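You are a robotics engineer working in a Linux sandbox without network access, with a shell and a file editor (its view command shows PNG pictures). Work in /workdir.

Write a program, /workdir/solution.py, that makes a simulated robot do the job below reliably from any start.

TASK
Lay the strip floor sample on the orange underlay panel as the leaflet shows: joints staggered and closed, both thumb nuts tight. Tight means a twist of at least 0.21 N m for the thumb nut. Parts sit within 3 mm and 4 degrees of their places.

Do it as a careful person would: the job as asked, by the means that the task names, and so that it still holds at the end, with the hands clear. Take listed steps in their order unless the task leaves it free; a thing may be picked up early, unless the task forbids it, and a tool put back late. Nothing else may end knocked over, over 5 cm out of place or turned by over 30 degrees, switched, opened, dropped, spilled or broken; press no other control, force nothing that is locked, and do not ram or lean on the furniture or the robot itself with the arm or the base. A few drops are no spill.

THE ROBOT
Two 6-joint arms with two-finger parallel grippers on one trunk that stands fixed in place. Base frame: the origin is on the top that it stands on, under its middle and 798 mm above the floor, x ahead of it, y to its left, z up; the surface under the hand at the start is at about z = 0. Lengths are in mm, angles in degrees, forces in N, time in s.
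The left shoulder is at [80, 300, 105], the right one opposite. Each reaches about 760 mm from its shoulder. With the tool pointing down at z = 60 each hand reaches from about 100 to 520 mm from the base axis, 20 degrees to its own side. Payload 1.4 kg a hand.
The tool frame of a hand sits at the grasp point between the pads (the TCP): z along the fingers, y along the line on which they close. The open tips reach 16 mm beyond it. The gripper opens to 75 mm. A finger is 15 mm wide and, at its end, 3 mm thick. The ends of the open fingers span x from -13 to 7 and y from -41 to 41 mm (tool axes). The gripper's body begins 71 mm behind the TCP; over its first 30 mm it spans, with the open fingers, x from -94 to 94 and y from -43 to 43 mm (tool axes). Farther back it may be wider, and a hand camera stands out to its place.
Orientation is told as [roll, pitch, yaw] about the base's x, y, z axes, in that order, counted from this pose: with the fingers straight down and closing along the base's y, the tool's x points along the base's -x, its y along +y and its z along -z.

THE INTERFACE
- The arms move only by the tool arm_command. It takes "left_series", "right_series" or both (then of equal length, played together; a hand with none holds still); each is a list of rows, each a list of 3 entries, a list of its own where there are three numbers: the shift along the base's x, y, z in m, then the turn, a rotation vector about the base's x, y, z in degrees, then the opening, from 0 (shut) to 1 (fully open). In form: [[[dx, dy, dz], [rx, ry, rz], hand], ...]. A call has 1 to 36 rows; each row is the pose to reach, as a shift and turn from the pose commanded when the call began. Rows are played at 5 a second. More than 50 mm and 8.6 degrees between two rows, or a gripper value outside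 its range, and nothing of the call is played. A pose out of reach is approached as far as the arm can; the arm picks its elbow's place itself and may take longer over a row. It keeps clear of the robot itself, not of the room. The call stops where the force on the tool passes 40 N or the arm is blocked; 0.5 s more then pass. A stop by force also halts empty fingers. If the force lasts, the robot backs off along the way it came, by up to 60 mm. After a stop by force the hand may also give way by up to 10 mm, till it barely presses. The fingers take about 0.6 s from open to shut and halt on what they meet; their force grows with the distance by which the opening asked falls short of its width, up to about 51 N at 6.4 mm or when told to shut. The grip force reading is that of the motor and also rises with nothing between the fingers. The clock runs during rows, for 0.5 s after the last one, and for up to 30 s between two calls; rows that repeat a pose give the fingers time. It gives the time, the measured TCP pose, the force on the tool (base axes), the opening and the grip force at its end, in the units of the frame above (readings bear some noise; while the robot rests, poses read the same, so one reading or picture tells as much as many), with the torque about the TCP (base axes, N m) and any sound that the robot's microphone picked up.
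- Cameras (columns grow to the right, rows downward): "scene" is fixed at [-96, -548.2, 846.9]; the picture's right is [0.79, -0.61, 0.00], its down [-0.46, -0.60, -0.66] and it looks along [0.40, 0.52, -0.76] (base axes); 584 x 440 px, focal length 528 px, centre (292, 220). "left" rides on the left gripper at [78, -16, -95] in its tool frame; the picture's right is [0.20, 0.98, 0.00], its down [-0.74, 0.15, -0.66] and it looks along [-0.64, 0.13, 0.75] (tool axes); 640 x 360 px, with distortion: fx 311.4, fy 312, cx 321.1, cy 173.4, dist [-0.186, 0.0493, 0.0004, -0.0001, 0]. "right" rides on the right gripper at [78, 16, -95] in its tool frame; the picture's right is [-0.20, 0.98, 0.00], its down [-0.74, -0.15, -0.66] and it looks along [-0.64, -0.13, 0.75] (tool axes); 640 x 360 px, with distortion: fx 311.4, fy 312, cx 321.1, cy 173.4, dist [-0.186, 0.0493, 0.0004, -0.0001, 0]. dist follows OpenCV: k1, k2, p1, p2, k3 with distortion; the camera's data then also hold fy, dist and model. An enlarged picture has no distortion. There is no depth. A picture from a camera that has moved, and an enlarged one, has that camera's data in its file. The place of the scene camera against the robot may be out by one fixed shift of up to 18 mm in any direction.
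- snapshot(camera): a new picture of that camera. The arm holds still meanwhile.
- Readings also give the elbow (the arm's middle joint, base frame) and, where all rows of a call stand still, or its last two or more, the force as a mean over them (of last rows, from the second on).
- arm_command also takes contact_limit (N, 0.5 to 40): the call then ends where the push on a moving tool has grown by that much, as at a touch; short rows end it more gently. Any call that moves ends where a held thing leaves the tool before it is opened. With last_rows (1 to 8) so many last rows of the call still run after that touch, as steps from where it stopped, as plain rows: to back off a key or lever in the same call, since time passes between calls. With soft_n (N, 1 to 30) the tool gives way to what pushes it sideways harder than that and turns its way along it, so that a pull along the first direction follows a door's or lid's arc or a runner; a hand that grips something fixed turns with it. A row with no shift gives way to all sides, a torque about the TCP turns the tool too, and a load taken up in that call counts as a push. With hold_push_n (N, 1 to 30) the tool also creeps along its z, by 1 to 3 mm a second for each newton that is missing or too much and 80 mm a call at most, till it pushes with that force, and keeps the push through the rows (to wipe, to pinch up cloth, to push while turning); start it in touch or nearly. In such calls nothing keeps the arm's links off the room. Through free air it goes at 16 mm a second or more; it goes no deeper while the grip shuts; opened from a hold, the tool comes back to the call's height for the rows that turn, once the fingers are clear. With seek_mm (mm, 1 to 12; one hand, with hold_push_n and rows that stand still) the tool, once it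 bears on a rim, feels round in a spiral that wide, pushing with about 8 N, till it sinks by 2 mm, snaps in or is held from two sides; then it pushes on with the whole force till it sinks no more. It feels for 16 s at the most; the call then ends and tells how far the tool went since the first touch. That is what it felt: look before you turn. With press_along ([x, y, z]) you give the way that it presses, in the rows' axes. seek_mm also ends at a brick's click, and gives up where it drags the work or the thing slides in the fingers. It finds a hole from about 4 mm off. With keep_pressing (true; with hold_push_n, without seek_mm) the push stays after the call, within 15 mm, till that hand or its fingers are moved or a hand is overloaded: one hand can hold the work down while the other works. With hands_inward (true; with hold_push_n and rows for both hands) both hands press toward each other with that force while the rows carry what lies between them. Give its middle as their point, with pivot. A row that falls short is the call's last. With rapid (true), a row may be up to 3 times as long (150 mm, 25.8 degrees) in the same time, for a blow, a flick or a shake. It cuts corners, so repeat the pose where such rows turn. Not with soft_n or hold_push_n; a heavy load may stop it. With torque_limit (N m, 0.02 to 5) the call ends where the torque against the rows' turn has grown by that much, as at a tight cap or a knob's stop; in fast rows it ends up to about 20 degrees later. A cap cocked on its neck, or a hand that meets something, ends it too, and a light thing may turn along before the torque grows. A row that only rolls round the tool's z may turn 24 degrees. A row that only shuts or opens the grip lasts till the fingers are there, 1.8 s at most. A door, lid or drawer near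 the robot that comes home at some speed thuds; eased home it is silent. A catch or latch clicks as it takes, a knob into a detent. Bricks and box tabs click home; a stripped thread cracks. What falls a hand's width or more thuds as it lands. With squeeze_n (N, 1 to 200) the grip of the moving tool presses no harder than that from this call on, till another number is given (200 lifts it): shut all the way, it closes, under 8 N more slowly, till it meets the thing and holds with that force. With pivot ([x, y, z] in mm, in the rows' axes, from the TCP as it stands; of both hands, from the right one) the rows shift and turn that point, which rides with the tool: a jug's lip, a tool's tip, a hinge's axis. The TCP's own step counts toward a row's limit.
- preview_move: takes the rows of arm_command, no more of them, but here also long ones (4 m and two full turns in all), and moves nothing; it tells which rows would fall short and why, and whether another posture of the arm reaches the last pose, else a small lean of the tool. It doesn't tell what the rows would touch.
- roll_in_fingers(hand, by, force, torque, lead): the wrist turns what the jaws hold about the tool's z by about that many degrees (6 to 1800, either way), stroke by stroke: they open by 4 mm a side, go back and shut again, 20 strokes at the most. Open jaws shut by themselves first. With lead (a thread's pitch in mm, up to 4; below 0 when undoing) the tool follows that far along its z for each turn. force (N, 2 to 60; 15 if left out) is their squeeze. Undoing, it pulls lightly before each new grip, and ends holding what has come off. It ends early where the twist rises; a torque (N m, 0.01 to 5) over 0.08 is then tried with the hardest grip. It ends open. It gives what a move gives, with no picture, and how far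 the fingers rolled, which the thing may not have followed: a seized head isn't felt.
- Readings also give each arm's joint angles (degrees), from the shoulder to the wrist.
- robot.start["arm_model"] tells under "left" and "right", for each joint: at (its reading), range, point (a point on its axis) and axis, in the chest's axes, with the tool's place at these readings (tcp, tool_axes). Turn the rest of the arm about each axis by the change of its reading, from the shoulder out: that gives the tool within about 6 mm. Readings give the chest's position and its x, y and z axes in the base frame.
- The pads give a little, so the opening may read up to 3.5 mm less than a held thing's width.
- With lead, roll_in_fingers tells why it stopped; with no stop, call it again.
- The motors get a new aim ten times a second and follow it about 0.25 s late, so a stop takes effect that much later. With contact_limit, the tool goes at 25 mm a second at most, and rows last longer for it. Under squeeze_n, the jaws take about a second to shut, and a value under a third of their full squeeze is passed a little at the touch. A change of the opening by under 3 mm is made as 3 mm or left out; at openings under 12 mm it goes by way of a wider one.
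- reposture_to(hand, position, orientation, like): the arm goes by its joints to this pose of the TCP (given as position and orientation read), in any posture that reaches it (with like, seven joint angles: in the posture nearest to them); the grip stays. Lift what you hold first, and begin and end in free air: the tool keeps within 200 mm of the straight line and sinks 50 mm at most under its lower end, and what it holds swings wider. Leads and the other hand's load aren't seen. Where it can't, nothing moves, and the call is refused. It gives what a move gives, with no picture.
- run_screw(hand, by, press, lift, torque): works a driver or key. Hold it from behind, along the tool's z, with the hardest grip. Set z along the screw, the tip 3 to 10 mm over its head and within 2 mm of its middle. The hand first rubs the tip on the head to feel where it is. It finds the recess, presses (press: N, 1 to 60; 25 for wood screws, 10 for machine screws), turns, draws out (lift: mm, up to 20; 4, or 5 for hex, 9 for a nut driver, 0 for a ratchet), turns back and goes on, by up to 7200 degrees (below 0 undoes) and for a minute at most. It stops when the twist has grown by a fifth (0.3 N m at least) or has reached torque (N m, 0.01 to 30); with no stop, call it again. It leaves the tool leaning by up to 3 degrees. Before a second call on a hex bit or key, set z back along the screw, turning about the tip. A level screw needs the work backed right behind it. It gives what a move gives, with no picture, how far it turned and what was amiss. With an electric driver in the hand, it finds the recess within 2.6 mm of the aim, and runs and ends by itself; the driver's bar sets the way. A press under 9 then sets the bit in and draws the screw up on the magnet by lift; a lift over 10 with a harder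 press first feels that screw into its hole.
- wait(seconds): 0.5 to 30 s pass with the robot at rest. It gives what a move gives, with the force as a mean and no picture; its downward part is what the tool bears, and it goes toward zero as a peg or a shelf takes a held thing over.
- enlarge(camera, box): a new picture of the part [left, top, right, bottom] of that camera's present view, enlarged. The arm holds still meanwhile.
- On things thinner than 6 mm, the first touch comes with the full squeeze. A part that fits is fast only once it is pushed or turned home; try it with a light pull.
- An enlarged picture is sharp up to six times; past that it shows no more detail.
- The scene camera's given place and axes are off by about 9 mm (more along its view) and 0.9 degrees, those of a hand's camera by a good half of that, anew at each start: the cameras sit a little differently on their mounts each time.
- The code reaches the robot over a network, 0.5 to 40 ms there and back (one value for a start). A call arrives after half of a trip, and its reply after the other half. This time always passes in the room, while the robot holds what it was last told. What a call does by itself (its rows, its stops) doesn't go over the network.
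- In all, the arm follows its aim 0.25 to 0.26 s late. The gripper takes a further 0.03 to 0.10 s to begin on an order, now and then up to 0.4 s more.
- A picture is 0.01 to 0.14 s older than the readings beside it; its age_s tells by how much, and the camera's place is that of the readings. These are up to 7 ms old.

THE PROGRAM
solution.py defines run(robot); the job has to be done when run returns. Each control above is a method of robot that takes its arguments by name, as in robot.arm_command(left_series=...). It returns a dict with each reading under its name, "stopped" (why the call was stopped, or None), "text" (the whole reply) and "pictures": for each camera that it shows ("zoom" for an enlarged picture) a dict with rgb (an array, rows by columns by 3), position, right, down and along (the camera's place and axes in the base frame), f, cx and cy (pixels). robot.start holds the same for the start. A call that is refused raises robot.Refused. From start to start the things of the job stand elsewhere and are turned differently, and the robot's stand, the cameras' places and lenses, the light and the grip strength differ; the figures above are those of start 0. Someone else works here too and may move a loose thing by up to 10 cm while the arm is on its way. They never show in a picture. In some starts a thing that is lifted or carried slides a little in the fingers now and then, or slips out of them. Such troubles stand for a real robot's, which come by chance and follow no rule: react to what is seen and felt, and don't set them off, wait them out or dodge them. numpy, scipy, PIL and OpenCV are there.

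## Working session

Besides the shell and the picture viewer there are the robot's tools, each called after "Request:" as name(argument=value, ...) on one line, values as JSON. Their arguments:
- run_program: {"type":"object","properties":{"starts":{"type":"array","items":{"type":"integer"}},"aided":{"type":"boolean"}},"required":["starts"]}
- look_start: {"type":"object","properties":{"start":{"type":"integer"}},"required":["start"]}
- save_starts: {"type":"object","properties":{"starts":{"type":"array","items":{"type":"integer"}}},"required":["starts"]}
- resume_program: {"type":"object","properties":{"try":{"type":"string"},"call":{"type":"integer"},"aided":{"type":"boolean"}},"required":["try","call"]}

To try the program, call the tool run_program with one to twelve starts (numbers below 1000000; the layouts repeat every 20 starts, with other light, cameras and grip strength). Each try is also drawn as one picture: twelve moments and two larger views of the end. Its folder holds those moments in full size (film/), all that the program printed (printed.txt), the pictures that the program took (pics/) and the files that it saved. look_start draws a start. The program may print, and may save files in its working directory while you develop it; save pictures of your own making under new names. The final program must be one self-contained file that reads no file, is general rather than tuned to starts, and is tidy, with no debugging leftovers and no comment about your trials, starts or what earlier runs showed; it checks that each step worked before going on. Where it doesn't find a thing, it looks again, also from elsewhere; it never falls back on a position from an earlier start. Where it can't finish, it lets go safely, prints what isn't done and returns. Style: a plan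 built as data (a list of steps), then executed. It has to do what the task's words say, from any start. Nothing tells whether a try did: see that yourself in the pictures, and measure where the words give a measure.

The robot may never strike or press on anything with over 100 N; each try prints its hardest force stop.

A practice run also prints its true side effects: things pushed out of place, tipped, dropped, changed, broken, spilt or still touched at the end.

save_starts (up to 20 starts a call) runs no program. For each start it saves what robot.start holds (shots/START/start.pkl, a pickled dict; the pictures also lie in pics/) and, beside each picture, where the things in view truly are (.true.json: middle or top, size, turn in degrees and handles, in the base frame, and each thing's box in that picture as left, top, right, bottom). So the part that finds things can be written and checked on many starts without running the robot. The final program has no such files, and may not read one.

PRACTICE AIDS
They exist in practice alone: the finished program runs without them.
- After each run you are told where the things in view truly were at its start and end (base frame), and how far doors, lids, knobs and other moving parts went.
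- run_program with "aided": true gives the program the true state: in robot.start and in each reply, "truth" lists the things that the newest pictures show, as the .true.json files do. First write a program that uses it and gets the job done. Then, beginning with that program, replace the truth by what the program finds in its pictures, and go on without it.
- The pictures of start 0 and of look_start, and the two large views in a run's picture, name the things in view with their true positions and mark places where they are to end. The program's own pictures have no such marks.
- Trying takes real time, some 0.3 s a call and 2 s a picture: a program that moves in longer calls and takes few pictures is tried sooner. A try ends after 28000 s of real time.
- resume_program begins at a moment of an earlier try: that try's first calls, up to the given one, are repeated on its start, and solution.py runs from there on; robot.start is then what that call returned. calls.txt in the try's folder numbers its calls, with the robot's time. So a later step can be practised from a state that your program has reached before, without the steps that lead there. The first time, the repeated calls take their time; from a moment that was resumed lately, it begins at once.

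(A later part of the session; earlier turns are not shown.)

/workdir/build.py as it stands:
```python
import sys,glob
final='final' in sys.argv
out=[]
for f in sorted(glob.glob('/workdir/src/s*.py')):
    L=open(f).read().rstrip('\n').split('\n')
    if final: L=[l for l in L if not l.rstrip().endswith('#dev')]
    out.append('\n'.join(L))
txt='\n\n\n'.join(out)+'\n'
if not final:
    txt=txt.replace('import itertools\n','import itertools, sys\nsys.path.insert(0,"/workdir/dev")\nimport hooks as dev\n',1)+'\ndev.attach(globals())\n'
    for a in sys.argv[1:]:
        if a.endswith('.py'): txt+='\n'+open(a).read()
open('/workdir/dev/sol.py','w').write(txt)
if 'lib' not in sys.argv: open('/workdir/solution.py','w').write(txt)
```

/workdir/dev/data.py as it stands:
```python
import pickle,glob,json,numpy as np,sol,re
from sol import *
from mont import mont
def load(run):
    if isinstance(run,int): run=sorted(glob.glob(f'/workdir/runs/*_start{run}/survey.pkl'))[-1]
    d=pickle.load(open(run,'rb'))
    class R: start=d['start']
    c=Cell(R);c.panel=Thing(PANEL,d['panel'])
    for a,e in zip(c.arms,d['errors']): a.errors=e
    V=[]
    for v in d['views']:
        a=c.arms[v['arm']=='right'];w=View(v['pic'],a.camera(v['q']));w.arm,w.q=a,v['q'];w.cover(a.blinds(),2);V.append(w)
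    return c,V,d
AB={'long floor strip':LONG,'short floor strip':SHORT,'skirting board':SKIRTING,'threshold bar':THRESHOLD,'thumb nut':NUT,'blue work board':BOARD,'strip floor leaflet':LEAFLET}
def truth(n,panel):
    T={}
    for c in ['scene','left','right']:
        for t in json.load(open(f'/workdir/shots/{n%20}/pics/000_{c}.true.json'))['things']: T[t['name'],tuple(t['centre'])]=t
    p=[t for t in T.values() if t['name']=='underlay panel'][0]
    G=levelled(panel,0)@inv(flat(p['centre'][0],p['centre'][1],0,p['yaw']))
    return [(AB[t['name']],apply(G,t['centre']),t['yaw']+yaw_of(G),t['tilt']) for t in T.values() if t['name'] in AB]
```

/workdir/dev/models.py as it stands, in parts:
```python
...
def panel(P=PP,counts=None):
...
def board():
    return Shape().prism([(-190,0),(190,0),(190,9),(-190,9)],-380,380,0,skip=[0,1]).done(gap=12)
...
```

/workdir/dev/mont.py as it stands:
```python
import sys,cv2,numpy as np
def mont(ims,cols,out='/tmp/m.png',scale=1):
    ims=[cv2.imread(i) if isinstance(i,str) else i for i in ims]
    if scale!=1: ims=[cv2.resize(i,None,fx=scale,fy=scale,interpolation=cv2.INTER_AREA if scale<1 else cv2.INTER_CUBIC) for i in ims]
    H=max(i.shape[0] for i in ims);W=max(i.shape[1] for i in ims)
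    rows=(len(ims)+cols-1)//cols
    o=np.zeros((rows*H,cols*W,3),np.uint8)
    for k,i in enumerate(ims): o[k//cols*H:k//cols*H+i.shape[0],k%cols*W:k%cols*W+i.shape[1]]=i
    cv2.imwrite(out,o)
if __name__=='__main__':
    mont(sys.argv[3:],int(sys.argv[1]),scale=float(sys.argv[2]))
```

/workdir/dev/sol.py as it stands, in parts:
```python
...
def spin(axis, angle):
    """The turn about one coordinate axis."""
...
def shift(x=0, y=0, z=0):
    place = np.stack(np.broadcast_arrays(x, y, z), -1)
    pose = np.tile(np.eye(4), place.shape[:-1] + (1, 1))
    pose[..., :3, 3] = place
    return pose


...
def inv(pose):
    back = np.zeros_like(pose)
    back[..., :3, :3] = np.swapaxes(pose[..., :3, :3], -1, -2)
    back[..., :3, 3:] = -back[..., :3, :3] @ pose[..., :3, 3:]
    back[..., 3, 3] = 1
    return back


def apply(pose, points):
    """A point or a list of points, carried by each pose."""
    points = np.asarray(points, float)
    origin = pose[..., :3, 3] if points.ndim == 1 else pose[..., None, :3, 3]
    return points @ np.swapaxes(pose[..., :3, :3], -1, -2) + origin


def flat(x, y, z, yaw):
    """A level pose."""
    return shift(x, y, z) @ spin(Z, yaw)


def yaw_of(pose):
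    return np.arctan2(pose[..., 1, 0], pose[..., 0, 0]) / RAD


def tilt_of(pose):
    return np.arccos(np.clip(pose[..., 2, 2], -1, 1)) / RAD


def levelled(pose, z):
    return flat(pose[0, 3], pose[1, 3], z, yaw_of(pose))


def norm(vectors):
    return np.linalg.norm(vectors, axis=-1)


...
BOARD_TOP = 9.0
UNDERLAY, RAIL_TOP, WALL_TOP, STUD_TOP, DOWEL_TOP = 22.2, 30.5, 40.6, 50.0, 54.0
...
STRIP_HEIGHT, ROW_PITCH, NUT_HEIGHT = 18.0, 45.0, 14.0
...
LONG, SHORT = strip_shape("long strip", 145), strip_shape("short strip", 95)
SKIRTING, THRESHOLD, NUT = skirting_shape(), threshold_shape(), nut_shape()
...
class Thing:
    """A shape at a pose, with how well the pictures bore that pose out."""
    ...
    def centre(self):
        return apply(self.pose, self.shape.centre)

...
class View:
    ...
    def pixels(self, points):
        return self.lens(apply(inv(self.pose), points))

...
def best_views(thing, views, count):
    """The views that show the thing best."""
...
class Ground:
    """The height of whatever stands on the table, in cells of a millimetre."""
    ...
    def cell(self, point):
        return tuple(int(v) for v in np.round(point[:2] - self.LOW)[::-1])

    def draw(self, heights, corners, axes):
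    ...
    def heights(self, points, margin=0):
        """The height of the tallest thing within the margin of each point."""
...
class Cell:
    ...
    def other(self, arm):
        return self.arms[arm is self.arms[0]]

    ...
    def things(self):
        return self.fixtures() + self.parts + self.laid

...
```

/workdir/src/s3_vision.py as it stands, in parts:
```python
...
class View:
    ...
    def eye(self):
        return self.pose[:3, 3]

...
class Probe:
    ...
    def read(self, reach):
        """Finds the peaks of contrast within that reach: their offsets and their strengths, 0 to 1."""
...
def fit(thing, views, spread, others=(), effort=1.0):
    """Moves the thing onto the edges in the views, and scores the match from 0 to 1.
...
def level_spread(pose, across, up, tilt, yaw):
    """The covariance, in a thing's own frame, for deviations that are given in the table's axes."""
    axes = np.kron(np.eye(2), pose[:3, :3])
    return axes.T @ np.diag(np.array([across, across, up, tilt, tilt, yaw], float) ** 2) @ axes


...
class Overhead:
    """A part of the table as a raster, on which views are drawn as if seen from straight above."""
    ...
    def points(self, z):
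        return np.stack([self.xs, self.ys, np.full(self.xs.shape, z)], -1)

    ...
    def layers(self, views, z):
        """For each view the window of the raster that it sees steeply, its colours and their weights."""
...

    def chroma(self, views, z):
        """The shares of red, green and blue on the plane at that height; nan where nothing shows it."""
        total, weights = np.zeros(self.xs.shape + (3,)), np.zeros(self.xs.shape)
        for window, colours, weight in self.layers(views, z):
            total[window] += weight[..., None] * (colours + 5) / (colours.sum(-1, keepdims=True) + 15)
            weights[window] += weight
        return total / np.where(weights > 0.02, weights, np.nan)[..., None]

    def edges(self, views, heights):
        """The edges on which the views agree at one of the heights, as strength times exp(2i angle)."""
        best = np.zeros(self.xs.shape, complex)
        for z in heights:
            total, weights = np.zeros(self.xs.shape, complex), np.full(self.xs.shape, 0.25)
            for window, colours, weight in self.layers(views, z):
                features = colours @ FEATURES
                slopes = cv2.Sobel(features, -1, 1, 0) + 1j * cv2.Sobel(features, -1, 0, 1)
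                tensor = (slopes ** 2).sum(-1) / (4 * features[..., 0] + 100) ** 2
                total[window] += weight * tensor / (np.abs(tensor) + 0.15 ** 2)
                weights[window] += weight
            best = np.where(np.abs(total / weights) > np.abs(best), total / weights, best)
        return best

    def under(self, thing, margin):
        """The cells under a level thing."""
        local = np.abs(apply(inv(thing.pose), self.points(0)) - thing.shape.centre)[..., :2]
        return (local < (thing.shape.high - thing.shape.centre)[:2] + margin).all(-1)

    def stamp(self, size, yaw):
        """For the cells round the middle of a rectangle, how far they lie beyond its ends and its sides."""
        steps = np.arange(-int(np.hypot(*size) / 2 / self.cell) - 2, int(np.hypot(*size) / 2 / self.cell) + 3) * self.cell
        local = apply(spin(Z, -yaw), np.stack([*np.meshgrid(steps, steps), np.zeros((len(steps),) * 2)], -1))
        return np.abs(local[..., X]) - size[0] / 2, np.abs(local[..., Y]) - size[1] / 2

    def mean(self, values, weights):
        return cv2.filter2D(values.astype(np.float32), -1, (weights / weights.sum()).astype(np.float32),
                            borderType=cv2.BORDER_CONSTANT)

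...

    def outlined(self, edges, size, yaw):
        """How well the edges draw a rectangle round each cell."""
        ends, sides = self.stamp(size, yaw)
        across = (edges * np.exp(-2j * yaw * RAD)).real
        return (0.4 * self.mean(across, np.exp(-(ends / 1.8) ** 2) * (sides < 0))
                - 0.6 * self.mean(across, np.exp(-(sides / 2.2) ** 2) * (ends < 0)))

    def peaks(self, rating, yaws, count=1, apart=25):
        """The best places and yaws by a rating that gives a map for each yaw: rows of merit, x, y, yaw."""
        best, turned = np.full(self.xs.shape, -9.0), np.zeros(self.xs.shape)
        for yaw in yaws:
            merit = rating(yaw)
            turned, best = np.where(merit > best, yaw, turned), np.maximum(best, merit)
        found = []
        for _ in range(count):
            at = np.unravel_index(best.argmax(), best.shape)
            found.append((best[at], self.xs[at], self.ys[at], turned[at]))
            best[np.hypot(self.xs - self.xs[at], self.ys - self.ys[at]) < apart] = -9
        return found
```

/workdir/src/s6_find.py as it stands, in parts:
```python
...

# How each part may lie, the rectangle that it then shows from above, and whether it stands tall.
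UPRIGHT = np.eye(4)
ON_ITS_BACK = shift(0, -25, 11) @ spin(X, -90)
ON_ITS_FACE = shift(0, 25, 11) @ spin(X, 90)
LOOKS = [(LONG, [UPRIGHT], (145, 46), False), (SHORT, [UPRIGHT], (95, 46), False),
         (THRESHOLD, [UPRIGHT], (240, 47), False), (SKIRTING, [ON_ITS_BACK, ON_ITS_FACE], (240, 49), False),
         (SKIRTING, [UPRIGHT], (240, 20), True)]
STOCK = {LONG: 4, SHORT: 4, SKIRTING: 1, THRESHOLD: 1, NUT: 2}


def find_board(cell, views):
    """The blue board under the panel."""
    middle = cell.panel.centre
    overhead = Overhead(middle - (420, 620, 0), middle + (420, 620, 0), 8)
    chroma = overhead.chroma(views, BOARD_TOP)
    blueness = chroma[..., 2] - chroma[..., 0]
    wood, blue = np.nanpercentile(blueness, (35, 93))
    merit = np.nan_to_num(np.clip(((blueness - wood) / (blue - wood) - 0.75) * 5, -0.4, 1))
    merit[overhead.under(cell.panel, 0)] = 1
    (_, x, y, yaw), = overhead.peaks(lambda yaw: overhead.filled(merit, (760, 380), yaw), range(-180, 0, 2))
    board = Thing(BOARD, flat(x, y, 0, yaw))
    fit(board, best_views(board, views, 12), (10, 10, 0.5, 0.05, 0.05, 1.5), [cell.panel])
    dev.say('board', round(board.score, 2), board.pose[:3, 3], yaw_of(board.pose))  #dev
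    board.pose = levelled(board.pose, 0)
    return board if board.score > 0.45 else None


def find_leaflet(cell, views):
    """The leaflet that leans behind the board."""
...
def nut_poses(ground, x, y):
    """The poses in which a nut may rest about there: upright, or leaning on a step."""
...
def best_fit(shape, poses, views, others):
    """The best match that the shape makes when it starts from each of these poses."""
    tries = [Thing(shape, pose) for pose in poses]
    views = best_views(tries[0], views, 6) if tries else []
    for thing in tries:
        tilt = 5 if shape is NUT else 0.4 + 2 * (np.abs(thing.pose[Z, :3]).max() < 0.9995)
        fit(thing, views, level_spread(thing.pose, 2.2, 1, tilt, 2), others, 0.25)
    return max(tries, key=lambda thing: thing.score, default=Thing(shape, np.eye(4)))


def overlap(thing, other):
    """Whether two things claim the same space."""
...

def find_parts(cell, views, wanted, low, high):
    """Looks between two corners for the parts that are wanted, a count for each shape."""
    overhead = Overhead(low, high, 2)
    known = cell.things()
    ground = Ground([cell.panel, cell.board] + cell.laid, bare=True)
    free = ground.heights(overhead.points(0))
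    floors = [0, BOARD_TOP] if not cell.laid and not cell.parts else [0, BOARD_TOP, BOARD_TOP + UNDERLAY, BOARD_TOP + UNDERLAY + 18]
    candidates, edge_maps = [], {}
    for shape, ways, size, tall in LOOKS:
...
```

View /tmp/m.png

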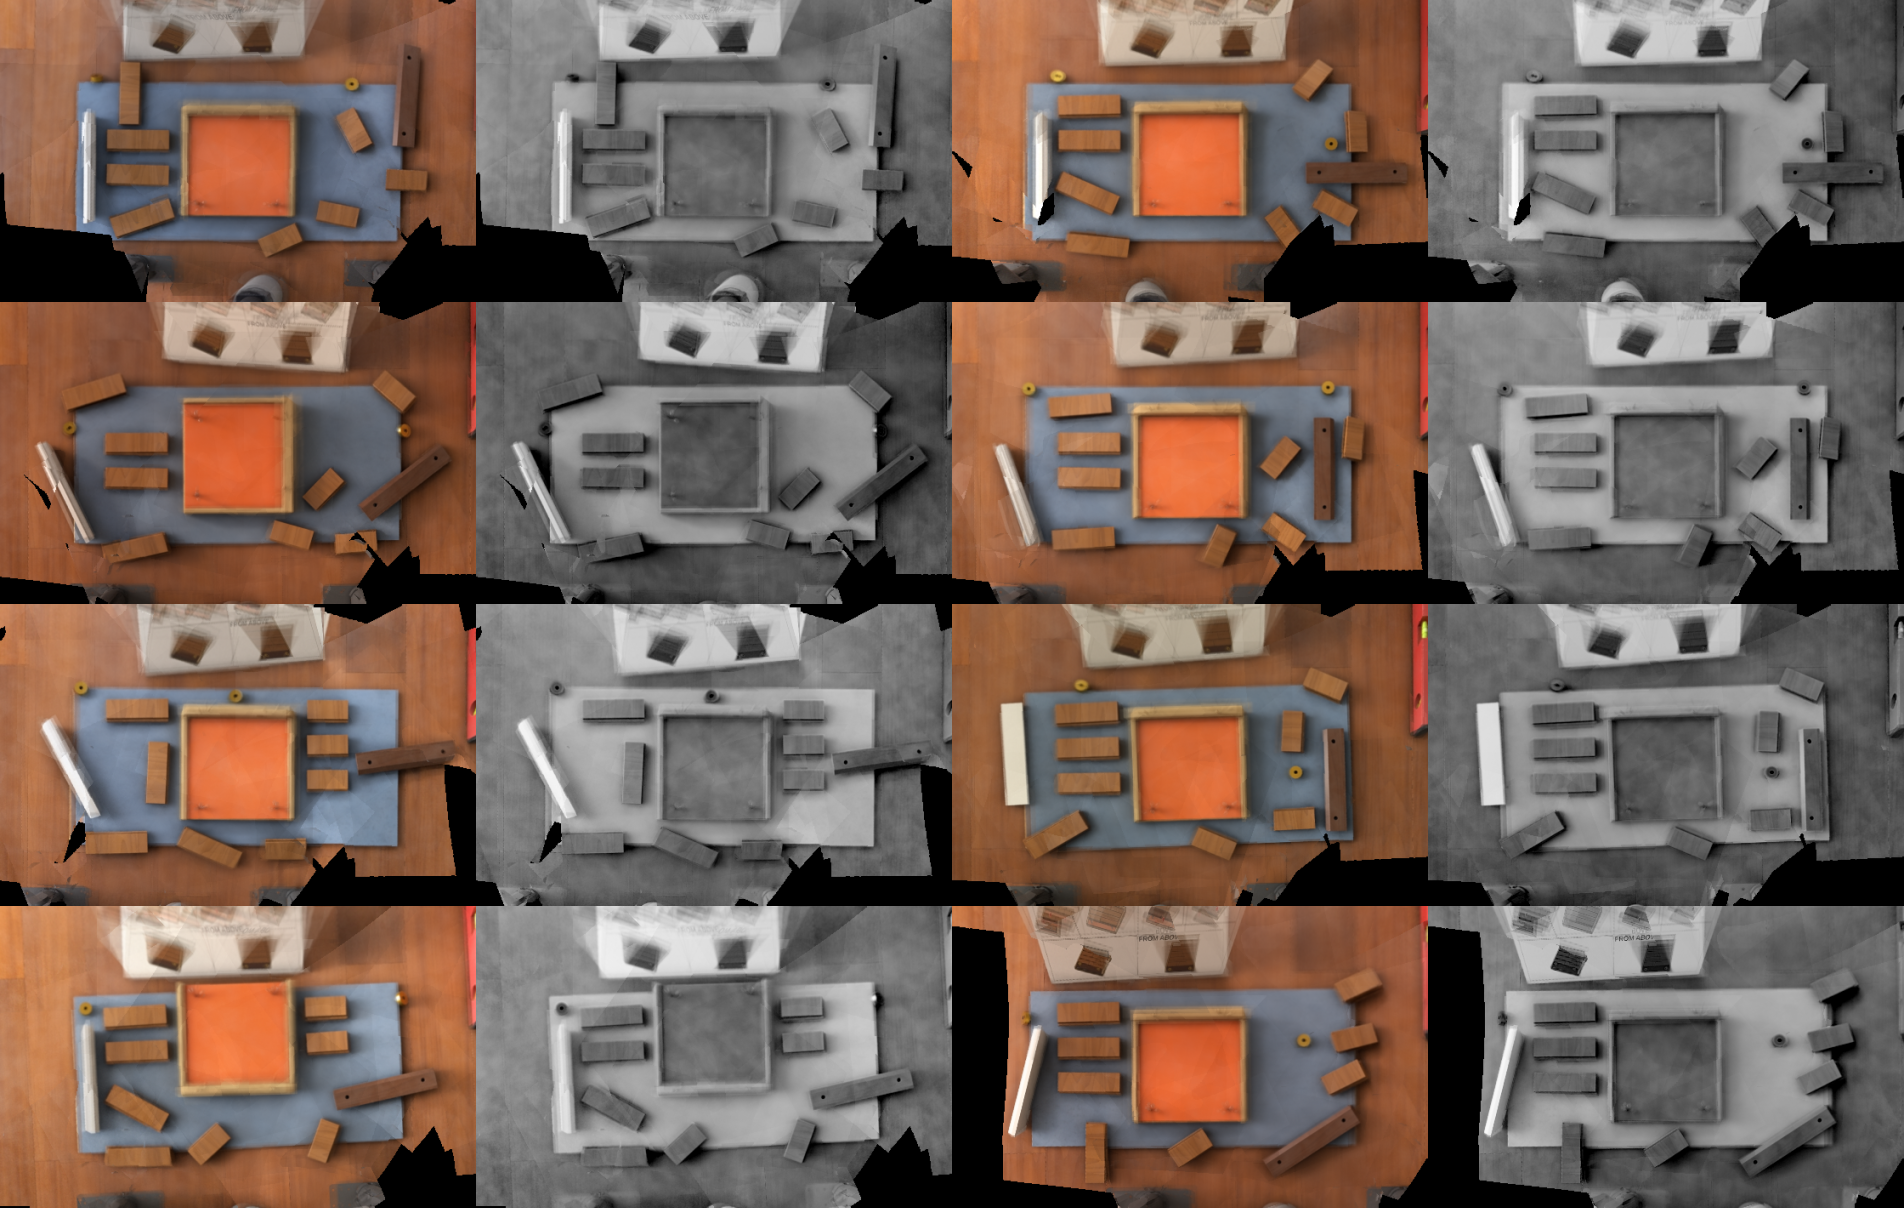

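```bash
cd /workdir; export OMP_NUM_THREADS=1 OPENBLAS_NUM_THREADS=1; python3 - <<'E'
import re
p='src/s3_vision.py';s=open(p).read()
a=s.index('    def chroma(self');b=s.index('    def edges(self')
s=s[:a]+'''    def blend(self, views, z, feature):
        """The mean of a feature of red, green and blue on the plane at that height; nan where nothing shows it."""
        total, weights = np.zeros(self.xs.shape), np.zeros(self.xs.shape)
        for window, colours, weight in self.layers(views, z):
            total[window] += weight * feature(*np.moveaxis(colours + 5, -1, 0))
            weights[window] += weight
        return total / np.where(weights > 0.02, weights, np.nan)

'''+s[b:]
s=s.replace('''    def outlined(self''','''    def stands_out(self, values, size, yaw):
        """How far the values within a rectangle round each cell exceed those just outside it."""
        beyond, known = np.maximum(*self.stamp(size, yaw, 14)), ~np.isnan(values)
        inner, outer = (self.mean(np.nan_to_num(values), zone) / np.maximum(self.mean(known, zone), 1e-3)
                        for zone in (beyond < 0, (beyond > 4) & (beyond < 14)))
        return (inner - outer) * (self.mean(known, beyond < 14) > 0.7)

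    def outlined(self''')
s=s.replace('''    def stamp(self, size, yaw):''','''    def stamp(self, size, yaw, margin=4):''')
s=s.replace('''        steps = np.arange(-int(np.hypot(*size) / 2 / self.cell) - 2, int(np.hypot(*size) / 2 / self.cell) + 3) * self.cell
''','''        reach = int((np.hypot(*size) / 2 + margin) / self.cell)
        steps = np.arange(-reach, reach + 1) * self.cell
''')
s=s.replace('''    def peaks(self, rating, yaws, count=1, apart=25):''','''    def peaks(self, rating, yaws, count=1, allowed=True):''')
s=s.replace('''            merit = rating(yaw)
''','''            merit = np.where(allowed, rating(yaw), -9)
''').replace("self.ys - self.ys[at]) < apart]","self.ys - self.ys[at]) < 22]")
open(p,'w').write(s)
p='src/s6_find.py';s=open(p).read()
s=s.replace('''    chroma = overhead.chroma(views, BOARD_TOP)
    blueness = chroma[..., 2] - chroma[..., 0]
''','''    blueness = overhead.blend(views, BOARD_TOP, lambda red, green, blue: (blue - red) / (red + green + blue))
''')
a=s.index('# How each part');b=s.index('def find_board')
s=s[:a]+'''UPRIGHT = np.eye(4)
ON_ITS_BACK = shift(0, -25, 11) @ spin(X, -90)
ON_ITS_FACE = shift(0, 25, 11) @ spin(X, 90)
# The rectangles that each part may show from above, and how it then lies.
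OUTLINES = {SKIRTING: [((240, 22), [UPRIGHT]), ((240, 49), [ON_ITS_BACK, ON_ITS_FACE])],
            THRESHOLD: [((240, 47), [UPRIGHT])], LONG: [((145, 46), [UPRIGHT])], SHORT: [((95, 46), [UPRIGHT])],
            NUT: [((25, 25), [UPRIGHT])]}
STOCK = {SKIRTING: 1, THRESHOLD: 1, LONG: 4, SHORT: 4, NUT: 2}


'''+s[b:]
a=s.index('def find_parts')
s=s[:a]+'''def lying_poses(ground, shape, x, y, yaw, outlines=None):
    """The poses in which a part may lie about there, with its length along that yaw."""
    if shape is NUT:
        return nut_poses(ground, x, y)
    return [pose @ spin(Z, turn) @ way for size, ways in outlines or OUTLINES[shape]
            for pose in resting_poses(ground, size, x, y, yaw) for turn in (0, 180) for way in ways]


def find_parts(cell, views, wanted, low, high, on_panel=False):
    """Looks between two corners for the parts that are wanted, a count for each shape."""
    overhead, ground = Overhead(low, high, 2), Ground([cell.panel, cell.board] + cell.laid, bare=True)
    floors = np.array([2, BOARD_TOP] + on_panel * [BOARD_TOP + UNDERLAY, BOARD_TOP + UNDERLAY + STRIP_HEIGHT])
    level = np.maximum(ground.heights(overhead.points(0)), 5)
    edges = overhead.edges(views, np.r_[floors + 18, 23, 31])
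    allowed = on_panel | ~overhead.under(cell.panel, 5)
    if cell.leaflet:
        allowed &= apply(inv(levelled(cell.leaflet.pose, 0)), overhead.points(0))[..., Y] < 20
    features = {SKIRTING: (16, lambda red, green, blue: np.log(np.minimum(red, blue))),
                NUT: (11, lambda red, green, blue: 3 * green / (red + green + blue))}
    found = []
    for shape in (shape for shape in STOCK if wanted.get(shape)):
        candidates = []
        if shape in features:
            rise, feature = features[shape]
            maps = [overhead.blend(views, floor + rise, feature) for floor in np.r_[6, floors[2:]]]
            values = np.choose(np.abs(level[..., None] - np.r_[6, floors[2:]]).argmin(-1), maps)
        for size, ways in OUTLINES[shape]:
            def rating(yaw):
                if shape in features:
                    return overhead.stands_out(values, size, yaw)
                return overhead.outlined(edges, size, yaw)

            peaks = overhead.peaks(rating, [0] if shape is NUT else range(0, 180, 3), 3 + 2 * wanted[shape], allowed)
            for merit, x, y, yaw in peaks:
                if merit > (0.35 * peaks[0][0] if shape is NUT else 0.55 * peaks[0][0]):
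                    poses = lying_poses(ground, shape, x, y, yaw, [(size, ways)])
                    candidates.append(best_fit(shape, poses, views, cell.things() + found))
                    candidates[-1].merit = merit  #dev
        dev.G.setdefault('cand', []).extend(candidates)  #dev
        for thing in sorted(candidates, key=lambda thing: -thing.score):
            if (thing.score > 0.55 and sum(other.shape is shape for other in found) < wanted[shape]
                    and not any(overlap(thing, other) for other in cell.parts + cell.laid + found)):
                found.append(thing)
                allowed &= np.hypot(overhead.xs - thing.centre[X], overhead.ys - thing.centre[Y]) > 24
                if shape is not NUT and abs(thing.pose[Z, Z]) > 0.8:
                    allowed &= ~overhead.under(Thing(shape, levelled(thing.pose, 0)), 0)
    return found
'''
open(p,'w').write(s)
E
cat > dev/d2.py <<'E'
from data import *
import time,sys
dev.say=lambda *a: 0
for n in map(int,sys.argv[1:]):
    c,V,d=load(n);t=time.time();T=truth(n,c.panel.pose);dev.G['cand']=[]
    c.board=find_board(c,V);c.leaflet=find_leaflet(c,V);t1=time.time()-t
    m=c.board.centre
    F=find_parts(c,V,STOCK,m-(330,560,0),m+(380,560,0));C=dev.G['cand']
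    out=[]
    for sh in STOCK:
        o=[]
        for x in [x for x in F if x.shape is sh]+sorted([x for x in C if x.shape is sh and not any(overlap(x,f) for f in F)],key=lambda x:-x.score)[:1]:
            tt=min([y for y in T if y[0] is sh],key=lambda y:norm(y[1]-x.centre));e=norm(tt[1]-x.centre)
            dy=(yaw_of(x.pose)-tt[2]+180)%360-180 if sh is not NUT else 0;dt=tilt_of(x.pose)-tt[3]
            o.append((f"{x.score*100:.0f}" if x in F else f"({x.score*100:.0f})")+(f"[{e:.0f}mm {dy:.0f}d t{dt:.0f}]" if x in F and (e>2.5 or abs(dy)>2 or abs(dt)>3) else ''))
        out.append(sh.name[:3]+' '+' '.join(o)+(' MISSING' if sum(x.shape is sh for x in F)<STOCK[sh] else ''))
    print(n,f'{time.time()-t:.0f}s',' | '.join(out),flush=True)
E
python3 build.py lib; cd dev; (python3 d2.py 100 101 102 103 104 105 106 107 > /tmp/a.txt 2>&1 &  python3 d2.py 108 109 110 111 112 113 114 115 > /tmp/b.txt 2>&1; wait); cat /tmp/a.txt /tmp/b.txt
```

```text
100 17s ski 78 | thr 65[12mm 180d t7] | lon 78 78 75 74 | sho 80 73 72 71[3mm -0d t1] (33) | thu 80 72 (35)
101 15s ski 64[53mm -0d t1] (34) | thr 72 | lon 80 79 76 70 | sho 74 74 73 65 | thu 84 80 (29)
102 14s ski (55) MISSING | thr 73 | lon 78 76 75[4mm 0d t0] 72 | sho 81[3mm -0d t0] 80 78 73 | thu 77 67[3mm 0d t3] (46)
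103 16s ski (53) MISSING | thr 75 | lon 81 79 78[6mm -180d t0] 75 | sho 83 77 76 74 | thu 78 69[3mm 0d t3] (39)
104 16s ski 72[11mm 0d t1] (36) | thr 75 | lon 82 80 77 68 | sho 80 76 72 70 | thu 65 (30) MISSING
105 17s ski (52) MISSING | thr 78 (29) | lon 87 86 84 73 | sho 81 78 72 70 | thu 81[3mm 0d t1] 77 (32)
106 16s ski 73[3mm 0d t0] | thr 79 | lon 81 81 75 71 (48) | sho 77 76 69 65 | thu 79 76[7mm 0d t2] (35)
107 16s ski (54) MISSING | thr 60[12mm -180d t-0] | lon 84 80 78 77 | sho 78 73 72 70 | thu 68 67[2mm 0d t4] (31)
108 16s ski (54) MISSING | thr 76 | lon 80 80 79 77 | sho 86 81 79 77 | thu 79 72 (33)
109 15s ski 80[4mm -0d t-1] (30) | thr 85[3mm -0d t0] | lon 85 84 82[3mm -1d t0] 76[3mm -1d t1] | sho 75[3mm -1d t1] 74 73 70[6mm 179d t1] | thu 82[3mm 0d t-0] 75[3mm 0d t3] (41)
110 15s ski 75 (41) | thr 88 | lon 84 75 74 73 | sho 84 81 80 80 | thu 82 (38) MISSING
111 16s ski 71[3mm 0d t0] | thr  MISSING | lon 81 79[3mm -1d t0] 77 75 (41) | sho 76 72 71 68[3mm -0d t0] (53) | thu 74[3mm 0d t-1] 65 (44)
112 16s ski (52) MISSING | thr 74[4mm 0d t1] | lon 83 78 70[3mm -0d t0] 69[3mm 1d t-1] | sho 78[3mm -0d t0] 74[9mm -179d t0] 73[3mm 0d t0] 73 | thu 64[4mm 0d t5] (47) MISSING
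113 15s ski (51) MISSING | thr 86 | lon 81 81 77 74 | sho 79 78 72[4mm 1d t1] 71[3mm 1d t1] | thu 79 64 (39)
114 15s ski 65[2mm -180d t-0] | thr 77 | lon 81 81 80 78 | sho 81 79 79 79 | thu 82 72 (35)
115 16s ski (45) MISSING | thr 67 | lon 83 74 72 65 | sho 82 74[5mm -179d t-0] 73 70 | thu 70 (26) MISSING
```

```bash
cd /workdir/dev; export OMP_NUM_THREADS=1 OPENBLAS_NUM_THREADS=1; cat >> data.py <<'E'
def crops(things,views,n=4,size=200,scale=2,others=()):
    ims=[]
    for v in best_views(things[0],views,n):
        px=v.pixels(things[0].corners);cx=(px.min(0)+px.max(0))/2;r=max((px.max(0)-px.min(0)).max()/2+10,30);s=size*scale/2/r
        im=dev.draw(v,things,s,others=others)
        M=np.float32([[1,0,size*scale/2-cx[0]*s],[0,1,size*scale/2-cx[1]*s]]);ims.append(cv2.warpAffine(im,M,(size*scale,)*2))
    return ims+[np.zeros((size*scale,size*scale,3),np.uint8)]*(n-len(ims))
E
cat > d4.py <<'E'
from data import *
dev.say=lambda *a: 0
ims=[]
for n,sh in ((102,SKIRTING),(115,SKIRTING),(101,SKIRTING),(111,THRESHOLD)):
    c,V,d=load(n);T=truth(n,c.panel.pose);dev.G['cand']=[]
    c.board=find_board(c,V);c.leaflet=find_leaflet(c,V);m=c.board.centre
    F=find_parts(c,V,{sh:1},m-(330,560,0),m+(380,560,0));C=dev.G['cand']
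    tt=[y for y in T if y[0] is sh][0]
    print(n,tt[1:],[(round(x.score,2),round(x.merit,2),(x.centre-tt[1]).round(),round(yaw_of(x.pose))) for x in C])
    x=max(C,key=lambda x:x.score)
    ims+=crops([x],V,4,230)
mont(ims,4)
E
python3 d4.py
```

```text
102 (array([370.91, 194.98,  34.  ]), np.float64(2.6111559974103735), 0) [(np.float64(0.41), np.float64(0.61), array([ 283., -307.,   -6.]), 98), (np.float64(0.42), np.float64(0.6), array([ 286., -331.,   -6.]), 98), (np.float64(0.29), np.float64(0.57), array([ 278., -354.,   -9.]), -84), (np.float64(0.29), np.float64(0.56), array([ 275., -267.,   -7.]), 101), (np.float64(0.24), np.float64(0.53), array([-140., -612.,    3.]), -87), (np.float64(0.49), np.float64(0.68), array([ 13.,   9., -14.]), 3), (np.float64(0.48), np.float64(0.67), array([ 38.,  10., -15.]), 3), (np.float64(0.55), np.float64(0.67), array([-8., 11., -7.]), -177), (np.float64(0.46), np.float64(0.66), array([70., 15., -7.]), -177), (np.float64(0.5), np.float64(0.64), array([-56.,   9.,  -7.]), -178)]
115 (array([371.03, 356.82,  34.  ]), np.float64(2.0921343955341998), 0) [(np.float64(0.3), np.float64(0.64), array([  99., -720.,    1.]), 3), (np.float64(0.27), np.float64(0.57), array([ 275., -341.,   -9.]), 89), (np.float64(0.27), np.float64(0.57), array([ 276., -310.,   -7.]), 97), (np.float64(0.31), np.float64(0.56), array([  80., -721.,    1.]), 3), (np.float64(0.35), np.float64(0.55), array([ 120., -717.,   -2.]), 3), (np.float64(0.41), np.float64(0.72), array([-50.,   8., -14.]), 2), (np.float64(0.45), np.float64(0.68), array([ -1.,  13., -14.]), -177), (np.float64(0.43), np.float64(0.67), array([-21.,   9., -14.]), 2), (np.float64(0.41), np.float64(0.64), array([ 23.,  14., -15.]), -177), (np.float64(0.38), np.float64(0.64), array([-70.,   7., -13.]),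 2)]
101 (array([328.26, 246.89,  34.  ]), np.float64(-0.06577536805091949), 0) [(np.float64(0.3), np.float64(0.62), array([ 258., -334.,  -10.]), -93), (np.float64(0.29), np.float64(0.62), array([ 257., -309.,  -10.]), -96), (np.float64(0.34), np.float64(0.6), array([ 266., -351.,   -6.]), 89), (np.float64(0.3), np.float64(0.59), array([ 261., -266.,  -10.]), -96), (np.float64(0.64), np.float64(0.57), array([-53.,   1.,  -0.]), 0), (np.float64(0.45), np.float64(0.73), array([-47.,   9., -17.]), 0), (np.float64(0.53), np.float64(0.71), array([ -0.,  12., -12.]), 180), (np.float64(0.49), np.float64(0.69), array([-25.,  13., -12.]), 180), (np.float64(0.45), np.float64(0.65), array([-68.,  12., -12.]), 0), (np.float64(0.46), np.float64(0.65), array([ 23.,  12., -12.]), 180)]
111 (array([ 481.98, -296.75,   18.  ]), np.float64(-5.821607070031888), 0) [(np.float64(0.52), np.float64(0.57), array([-142.,  627.,    1.]), -91), (np.float64(0.5), np.float64(0.53), array([-142.,  658.,    0.]), -91), (np.float64(0.46), np.float64(0.5), array([-224.,  627.,   -4.]), -91), (np.float64(0.41), np.float64(0.5), array([-32., 630.,  -0.]), -95), (np.float64(0.38), np.float64(0.49), array([-287.,  380.,   -2.]), -81)]
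```

View /tmp/m.png

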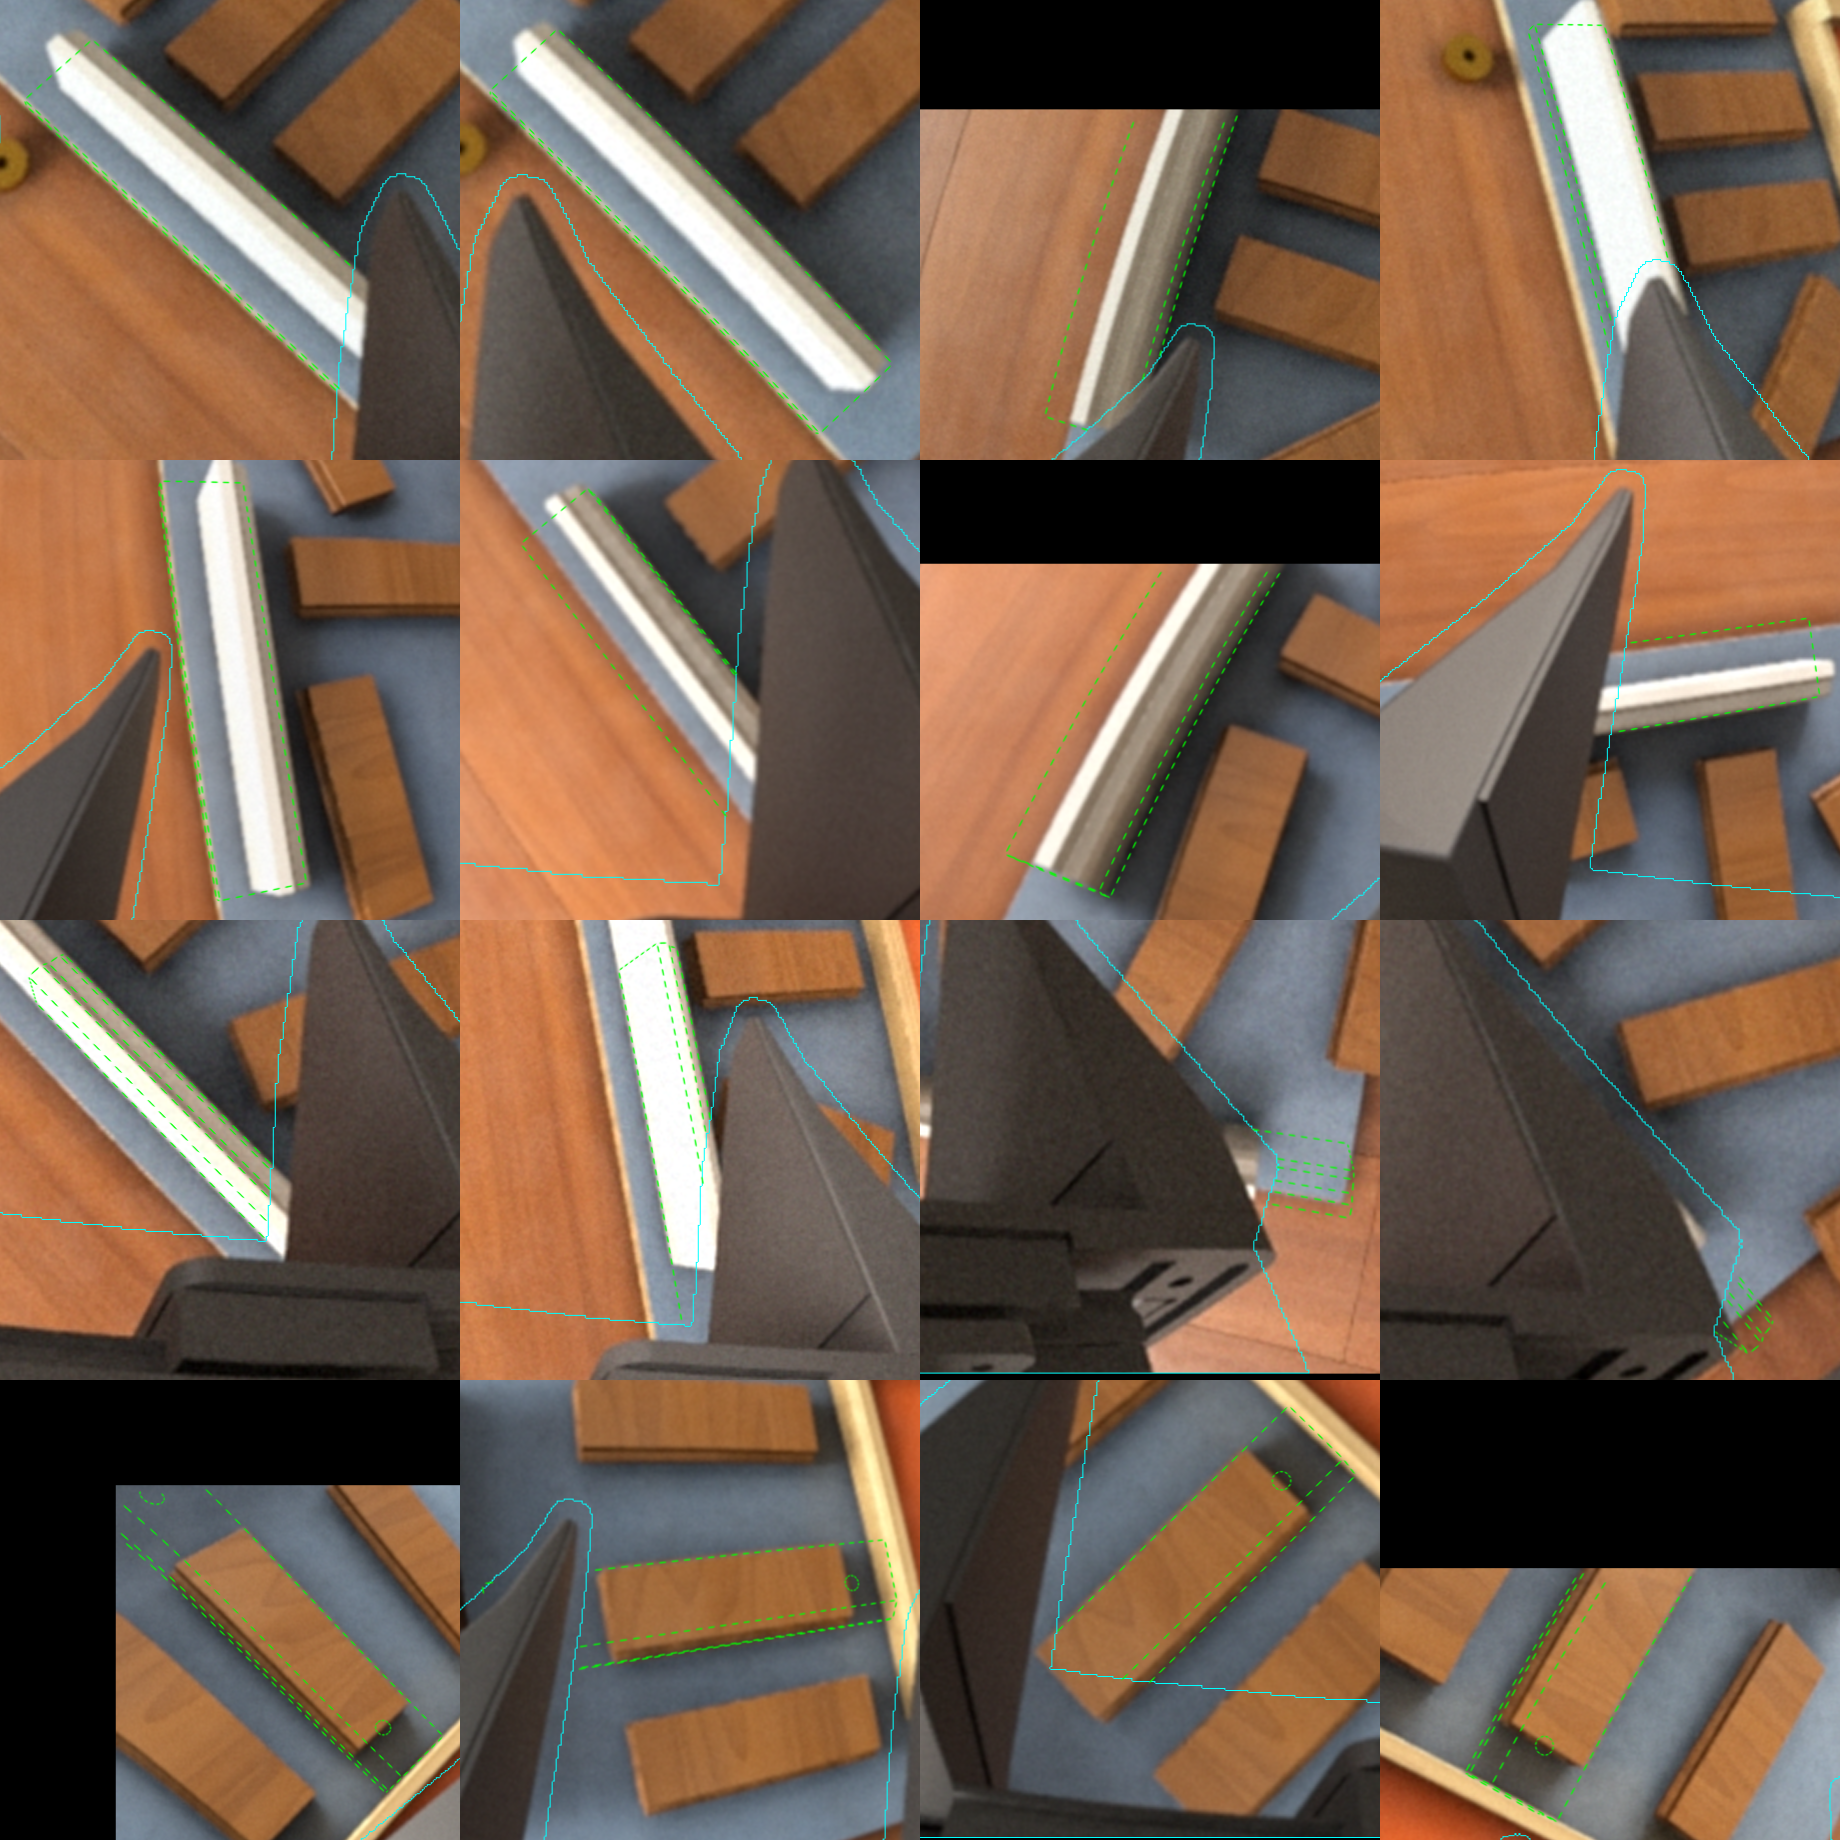

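```bash
cd /workdir; export OMP_NUM_THREADS=1 OPENBLAS_NUM_THREADS=1; python3 - <<'E'
p='src/s3_vision.py';s=open(p).read()
s=s.replace('''    def peaks(self, rating, yaws, count=1, allowed=True):''','''    def peaks(self, rating, yaws, count=1, allowed=True, apart=(22, 22)):''')
s=s.replace('''            best[np.hypot(self.xs - self.xs[at], self.ys - self.ys[at]) < 22] = -9
''','''            local = apply(inv(flat(self.xs[at], self.ys[at], 0, turned[at])), self.points(0))
            best[norm(local[..., :2] / apart) < 1] = -9
''')
open(p,'w').write(s)
p='src/s6_find.py';s=open(p).read()
a=s.index('def find_parts')
s=s[:a]+'''class Search:
    """Looks for parts in the views, between two corners of the table."""

    def __init__(self, cell, views, low, high, on_panel):
        self.cell, self.views, self.overhead = cell, views, Overhead(low, high, 2)
        self.ground = Ground([cell.panel, cell.board] + cell.laid, bare=True)
        self.floors = np.array([6] + on_panel * [BOARD_TOP + UNDERLAY, BOARD_TOP + UNDERLAY + STRIP_HEIGHT])
        points = self.overhead.points(0)
        self.floor = np.abs(self.ground.heights(points)[..., None] - self.floors).argmin(-1)
        self.edges = self.overhead.edges(views, np.r_[20, 23, 27, 31, self.floors[1:] + 18])
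        self.allowed = on_panel | ~self.overhead.under(cell.panel, 5)
        if cell.leaflet:
            local = apply(inv(levelled(cell.leaflet.pose, 0)), points)
            self.allowed &= (local[..., Y] < 0) | (np.abs(local[..., X]) > 205 + local[..., Y] / 3)
        self.found = []

    def map(self, rise, feature):
        values = np.choose(self.floor, [self.overhead.blend(self.views, z + rise, feature) for z in self.floors])
        return np.where(self.allowed, values, np.nan)

    def rating(self, shape):
        """What rates the places of a part: the skirting is white, the bar dark and the nuts are yellow."""
        overhead = self.overhead
        if shape is SKIRTING:
            white = self.map(18, lambda red, green, blue: np.log(np.minimum(red, blue)))
            white = np.clip(white - np.nanpercentile(white, 85), 0.05, 0.5)
            return lambda size, yaw: overhead.stands_out(white, size, yaw)
        if shape is NUT:
            yellow = self.map(11, lambda red, green, blue: (green - 0.4 * red - 0.6 * blue) / (red + green + blue))
            return lambda size, yaw: overhead.stands_out(yellow, size, yaw)
        if shape is THRESHOLD:
            dark = self.map(18, lambda red, green, blue: -np.log(green))
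            return lambda size, yaw: overhead.outlined(self.edges, size, yaw) + overhead.stands_out(dark, size, yaw)
        return lambda size, yaw: overhead.outlined(self.edges, size, yaw)

    def candidates(self, shape, count):
        rating, yaws = self.rating(shape), [0] if shape is NUT else range(0, 180, 3)
        for size, ways in OUTLINES[shape]:
            peaks = self.overhead.peaks(lambda yaw: rating(size, yaw), yaws, 2 + 2 * count, self.allowed,
                                        (max(size[0] / 3, 24), 24))
            for merit, x, y, yaw in peaks:
                if merit > peaks[0][0] * (0.2 if shape is NUT else 0.55):
                    poses = lying_poses(self.ground, shape, x, y, yaw, [(size, ways)])
                    thing = best_fit(shape, poses, self.views, self.cell.things() + self.found)
                    thing.merit = merit  #dev
                    dev.G.setdefault('cand', []).append(thing)  #dev
                    yield thing

    def find(self, wanted):
        """The parts that show well enough, at most so many of each shape as are wanted."""
        for shape in (shape for shape in STOCK if wanted.get(shape)):
            for thing in sorted(self.candidates(shape, wanted[shape]), key=lambda thing: -thing.score):
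                if (thing.score > 0.56 and sum(other.shape is shape for other in self.found) < wanted[shape]
                        and not any(overlap(thing, other) for other in self.cell.parts + self.cell.laid + self.found)):
                    self.found.append(thing)
        return self.found
'''
s=s.replace('''        fit(thing, views, level_spread(thing.pose, 2.2, 1, tilt, 2), others, 0.25)
''','''        spread = level_spread(thing.pose, 2.2, 1, tilt, 2)
        spread[X, X] += (shape.radius / 30) ** 2
        fit(thing, views, spread, others, 0.25)
''')
open(p,'w').write(s)
E
sed -i 's/F=find_parts(c,V,STOCK,m-(330,560,0),m+(380,560,0))/F=Search(c,V,m-(330,620,0),m+(380,620,0),False).find(STOCK)/' dev/d2.py
cat > dev/det.sh <<'E'
cd /workdir; export OMP_NUM_THREADS=1 OPENBLAS_NUM_THREADS=1; python3 build.py lib; cd dev; (python3 d2.py 100 101 102 103 104 105 106 107 > /tmp/a.txt 2>&1 &  python3 d2.py 108 109 110 111 112 113 114 115 > /tmp/b.txt 2>&1; wait); cat /tmp/a.txt /tmp/b.txt
E
sed -i 's/(e>2.5 or abs(dy)>2 or abs(dt)>3)/(e>4.5 or abs(dy)>2.5 or abs(dt)>5)/' dev/d2.py; bash dev/det.sh
```

```text
100 20s ski 79 | thr 62[13mm 180d t-1] (42) | lon 78 77 75 74 (43) | sho 80 73 72 71 | thu 80 72 (36)
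101 19s ski 65[48mm -0d t1] (30) | thr 60[532mm -2d t12] | lon 80 79 76 69 (55) | sho 74 74 74 MISSING | thu 83 80 (48)
102 21s ski 71 (26) | thr 72 (52) | lon 78 77 75 72 | sho 81 80 78 73 | thu 78 67 (45)
103 20s ski (50) MISSING | thr 75 | lon 81 79 78[6mm -180d t0] 75 | sho 83 77 75 74 | thu 78 69 (34)
104 20s ski 78 (52) | thr 75 (41) | lon 82 80 78 68 | sho 80 76 71 71 | thu 64 (44) MISSING
105 19s ski 81 | thr 83 (49) | lon 87 85 84 73 | sho 80 78 72 70 | thu 81 78 (48)
106 21s ski 73 | thr 79 (50) | lon 81 81 75 71 (48) | sho 77 76 69 66 | thu 79 76[7mm 0d t2] (30)
107 20s ski 74 | thr 60[12mm -180d t-0] (42) | lon 84 80 77 77 | sho 78 74 73 70 | thu 72 69 (38)
108 20s ski (54) MISSING | thr (47) MISSING | lon 80 80 79 77 | sho 86 81 79 77 | thu 79 72 (49)
109 20s ski 80 (30) | thr 59[12mm 180d t0] (48) | lon 85 84 82 77 | sho 75 74 73 70[6mm 179d t1] | thu 82 75 (36)
110 20s ski 75 (40) | thr 88 (37) | lon 84 75 73 73 | sho 84 81 80 80 | thu 88 82 (42)
111 20s ski 71 (39) | thr (47) MISSING | lon 81 79 77 74 (54) | sho 76 72 70 MISSING | thu 74 65 (35)
112 20s ski 66 (29) | thr 74 | lon 83 78 70 69 | sho 78 73[9mm -179d t0] 73 73 | thu 64 (37) MISSING
113 18s ski (46) MISSING | thr  MISSING | lon 81 81 77 74 (59) | sho 79 78 71 MISSING | thu 79 64 (43)
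114 20s ski 65[2mm -180d t-0] (29) | thr 77 (44) | lon 81 81 79 78 | sho 80 80 79 79 | thu 82 72 (40)
115 21s ski 75 | thr 67 (54) | lon 84 74 72 65 | sho 82 73 70 MISSING | thu 69 (33) MISSING
```

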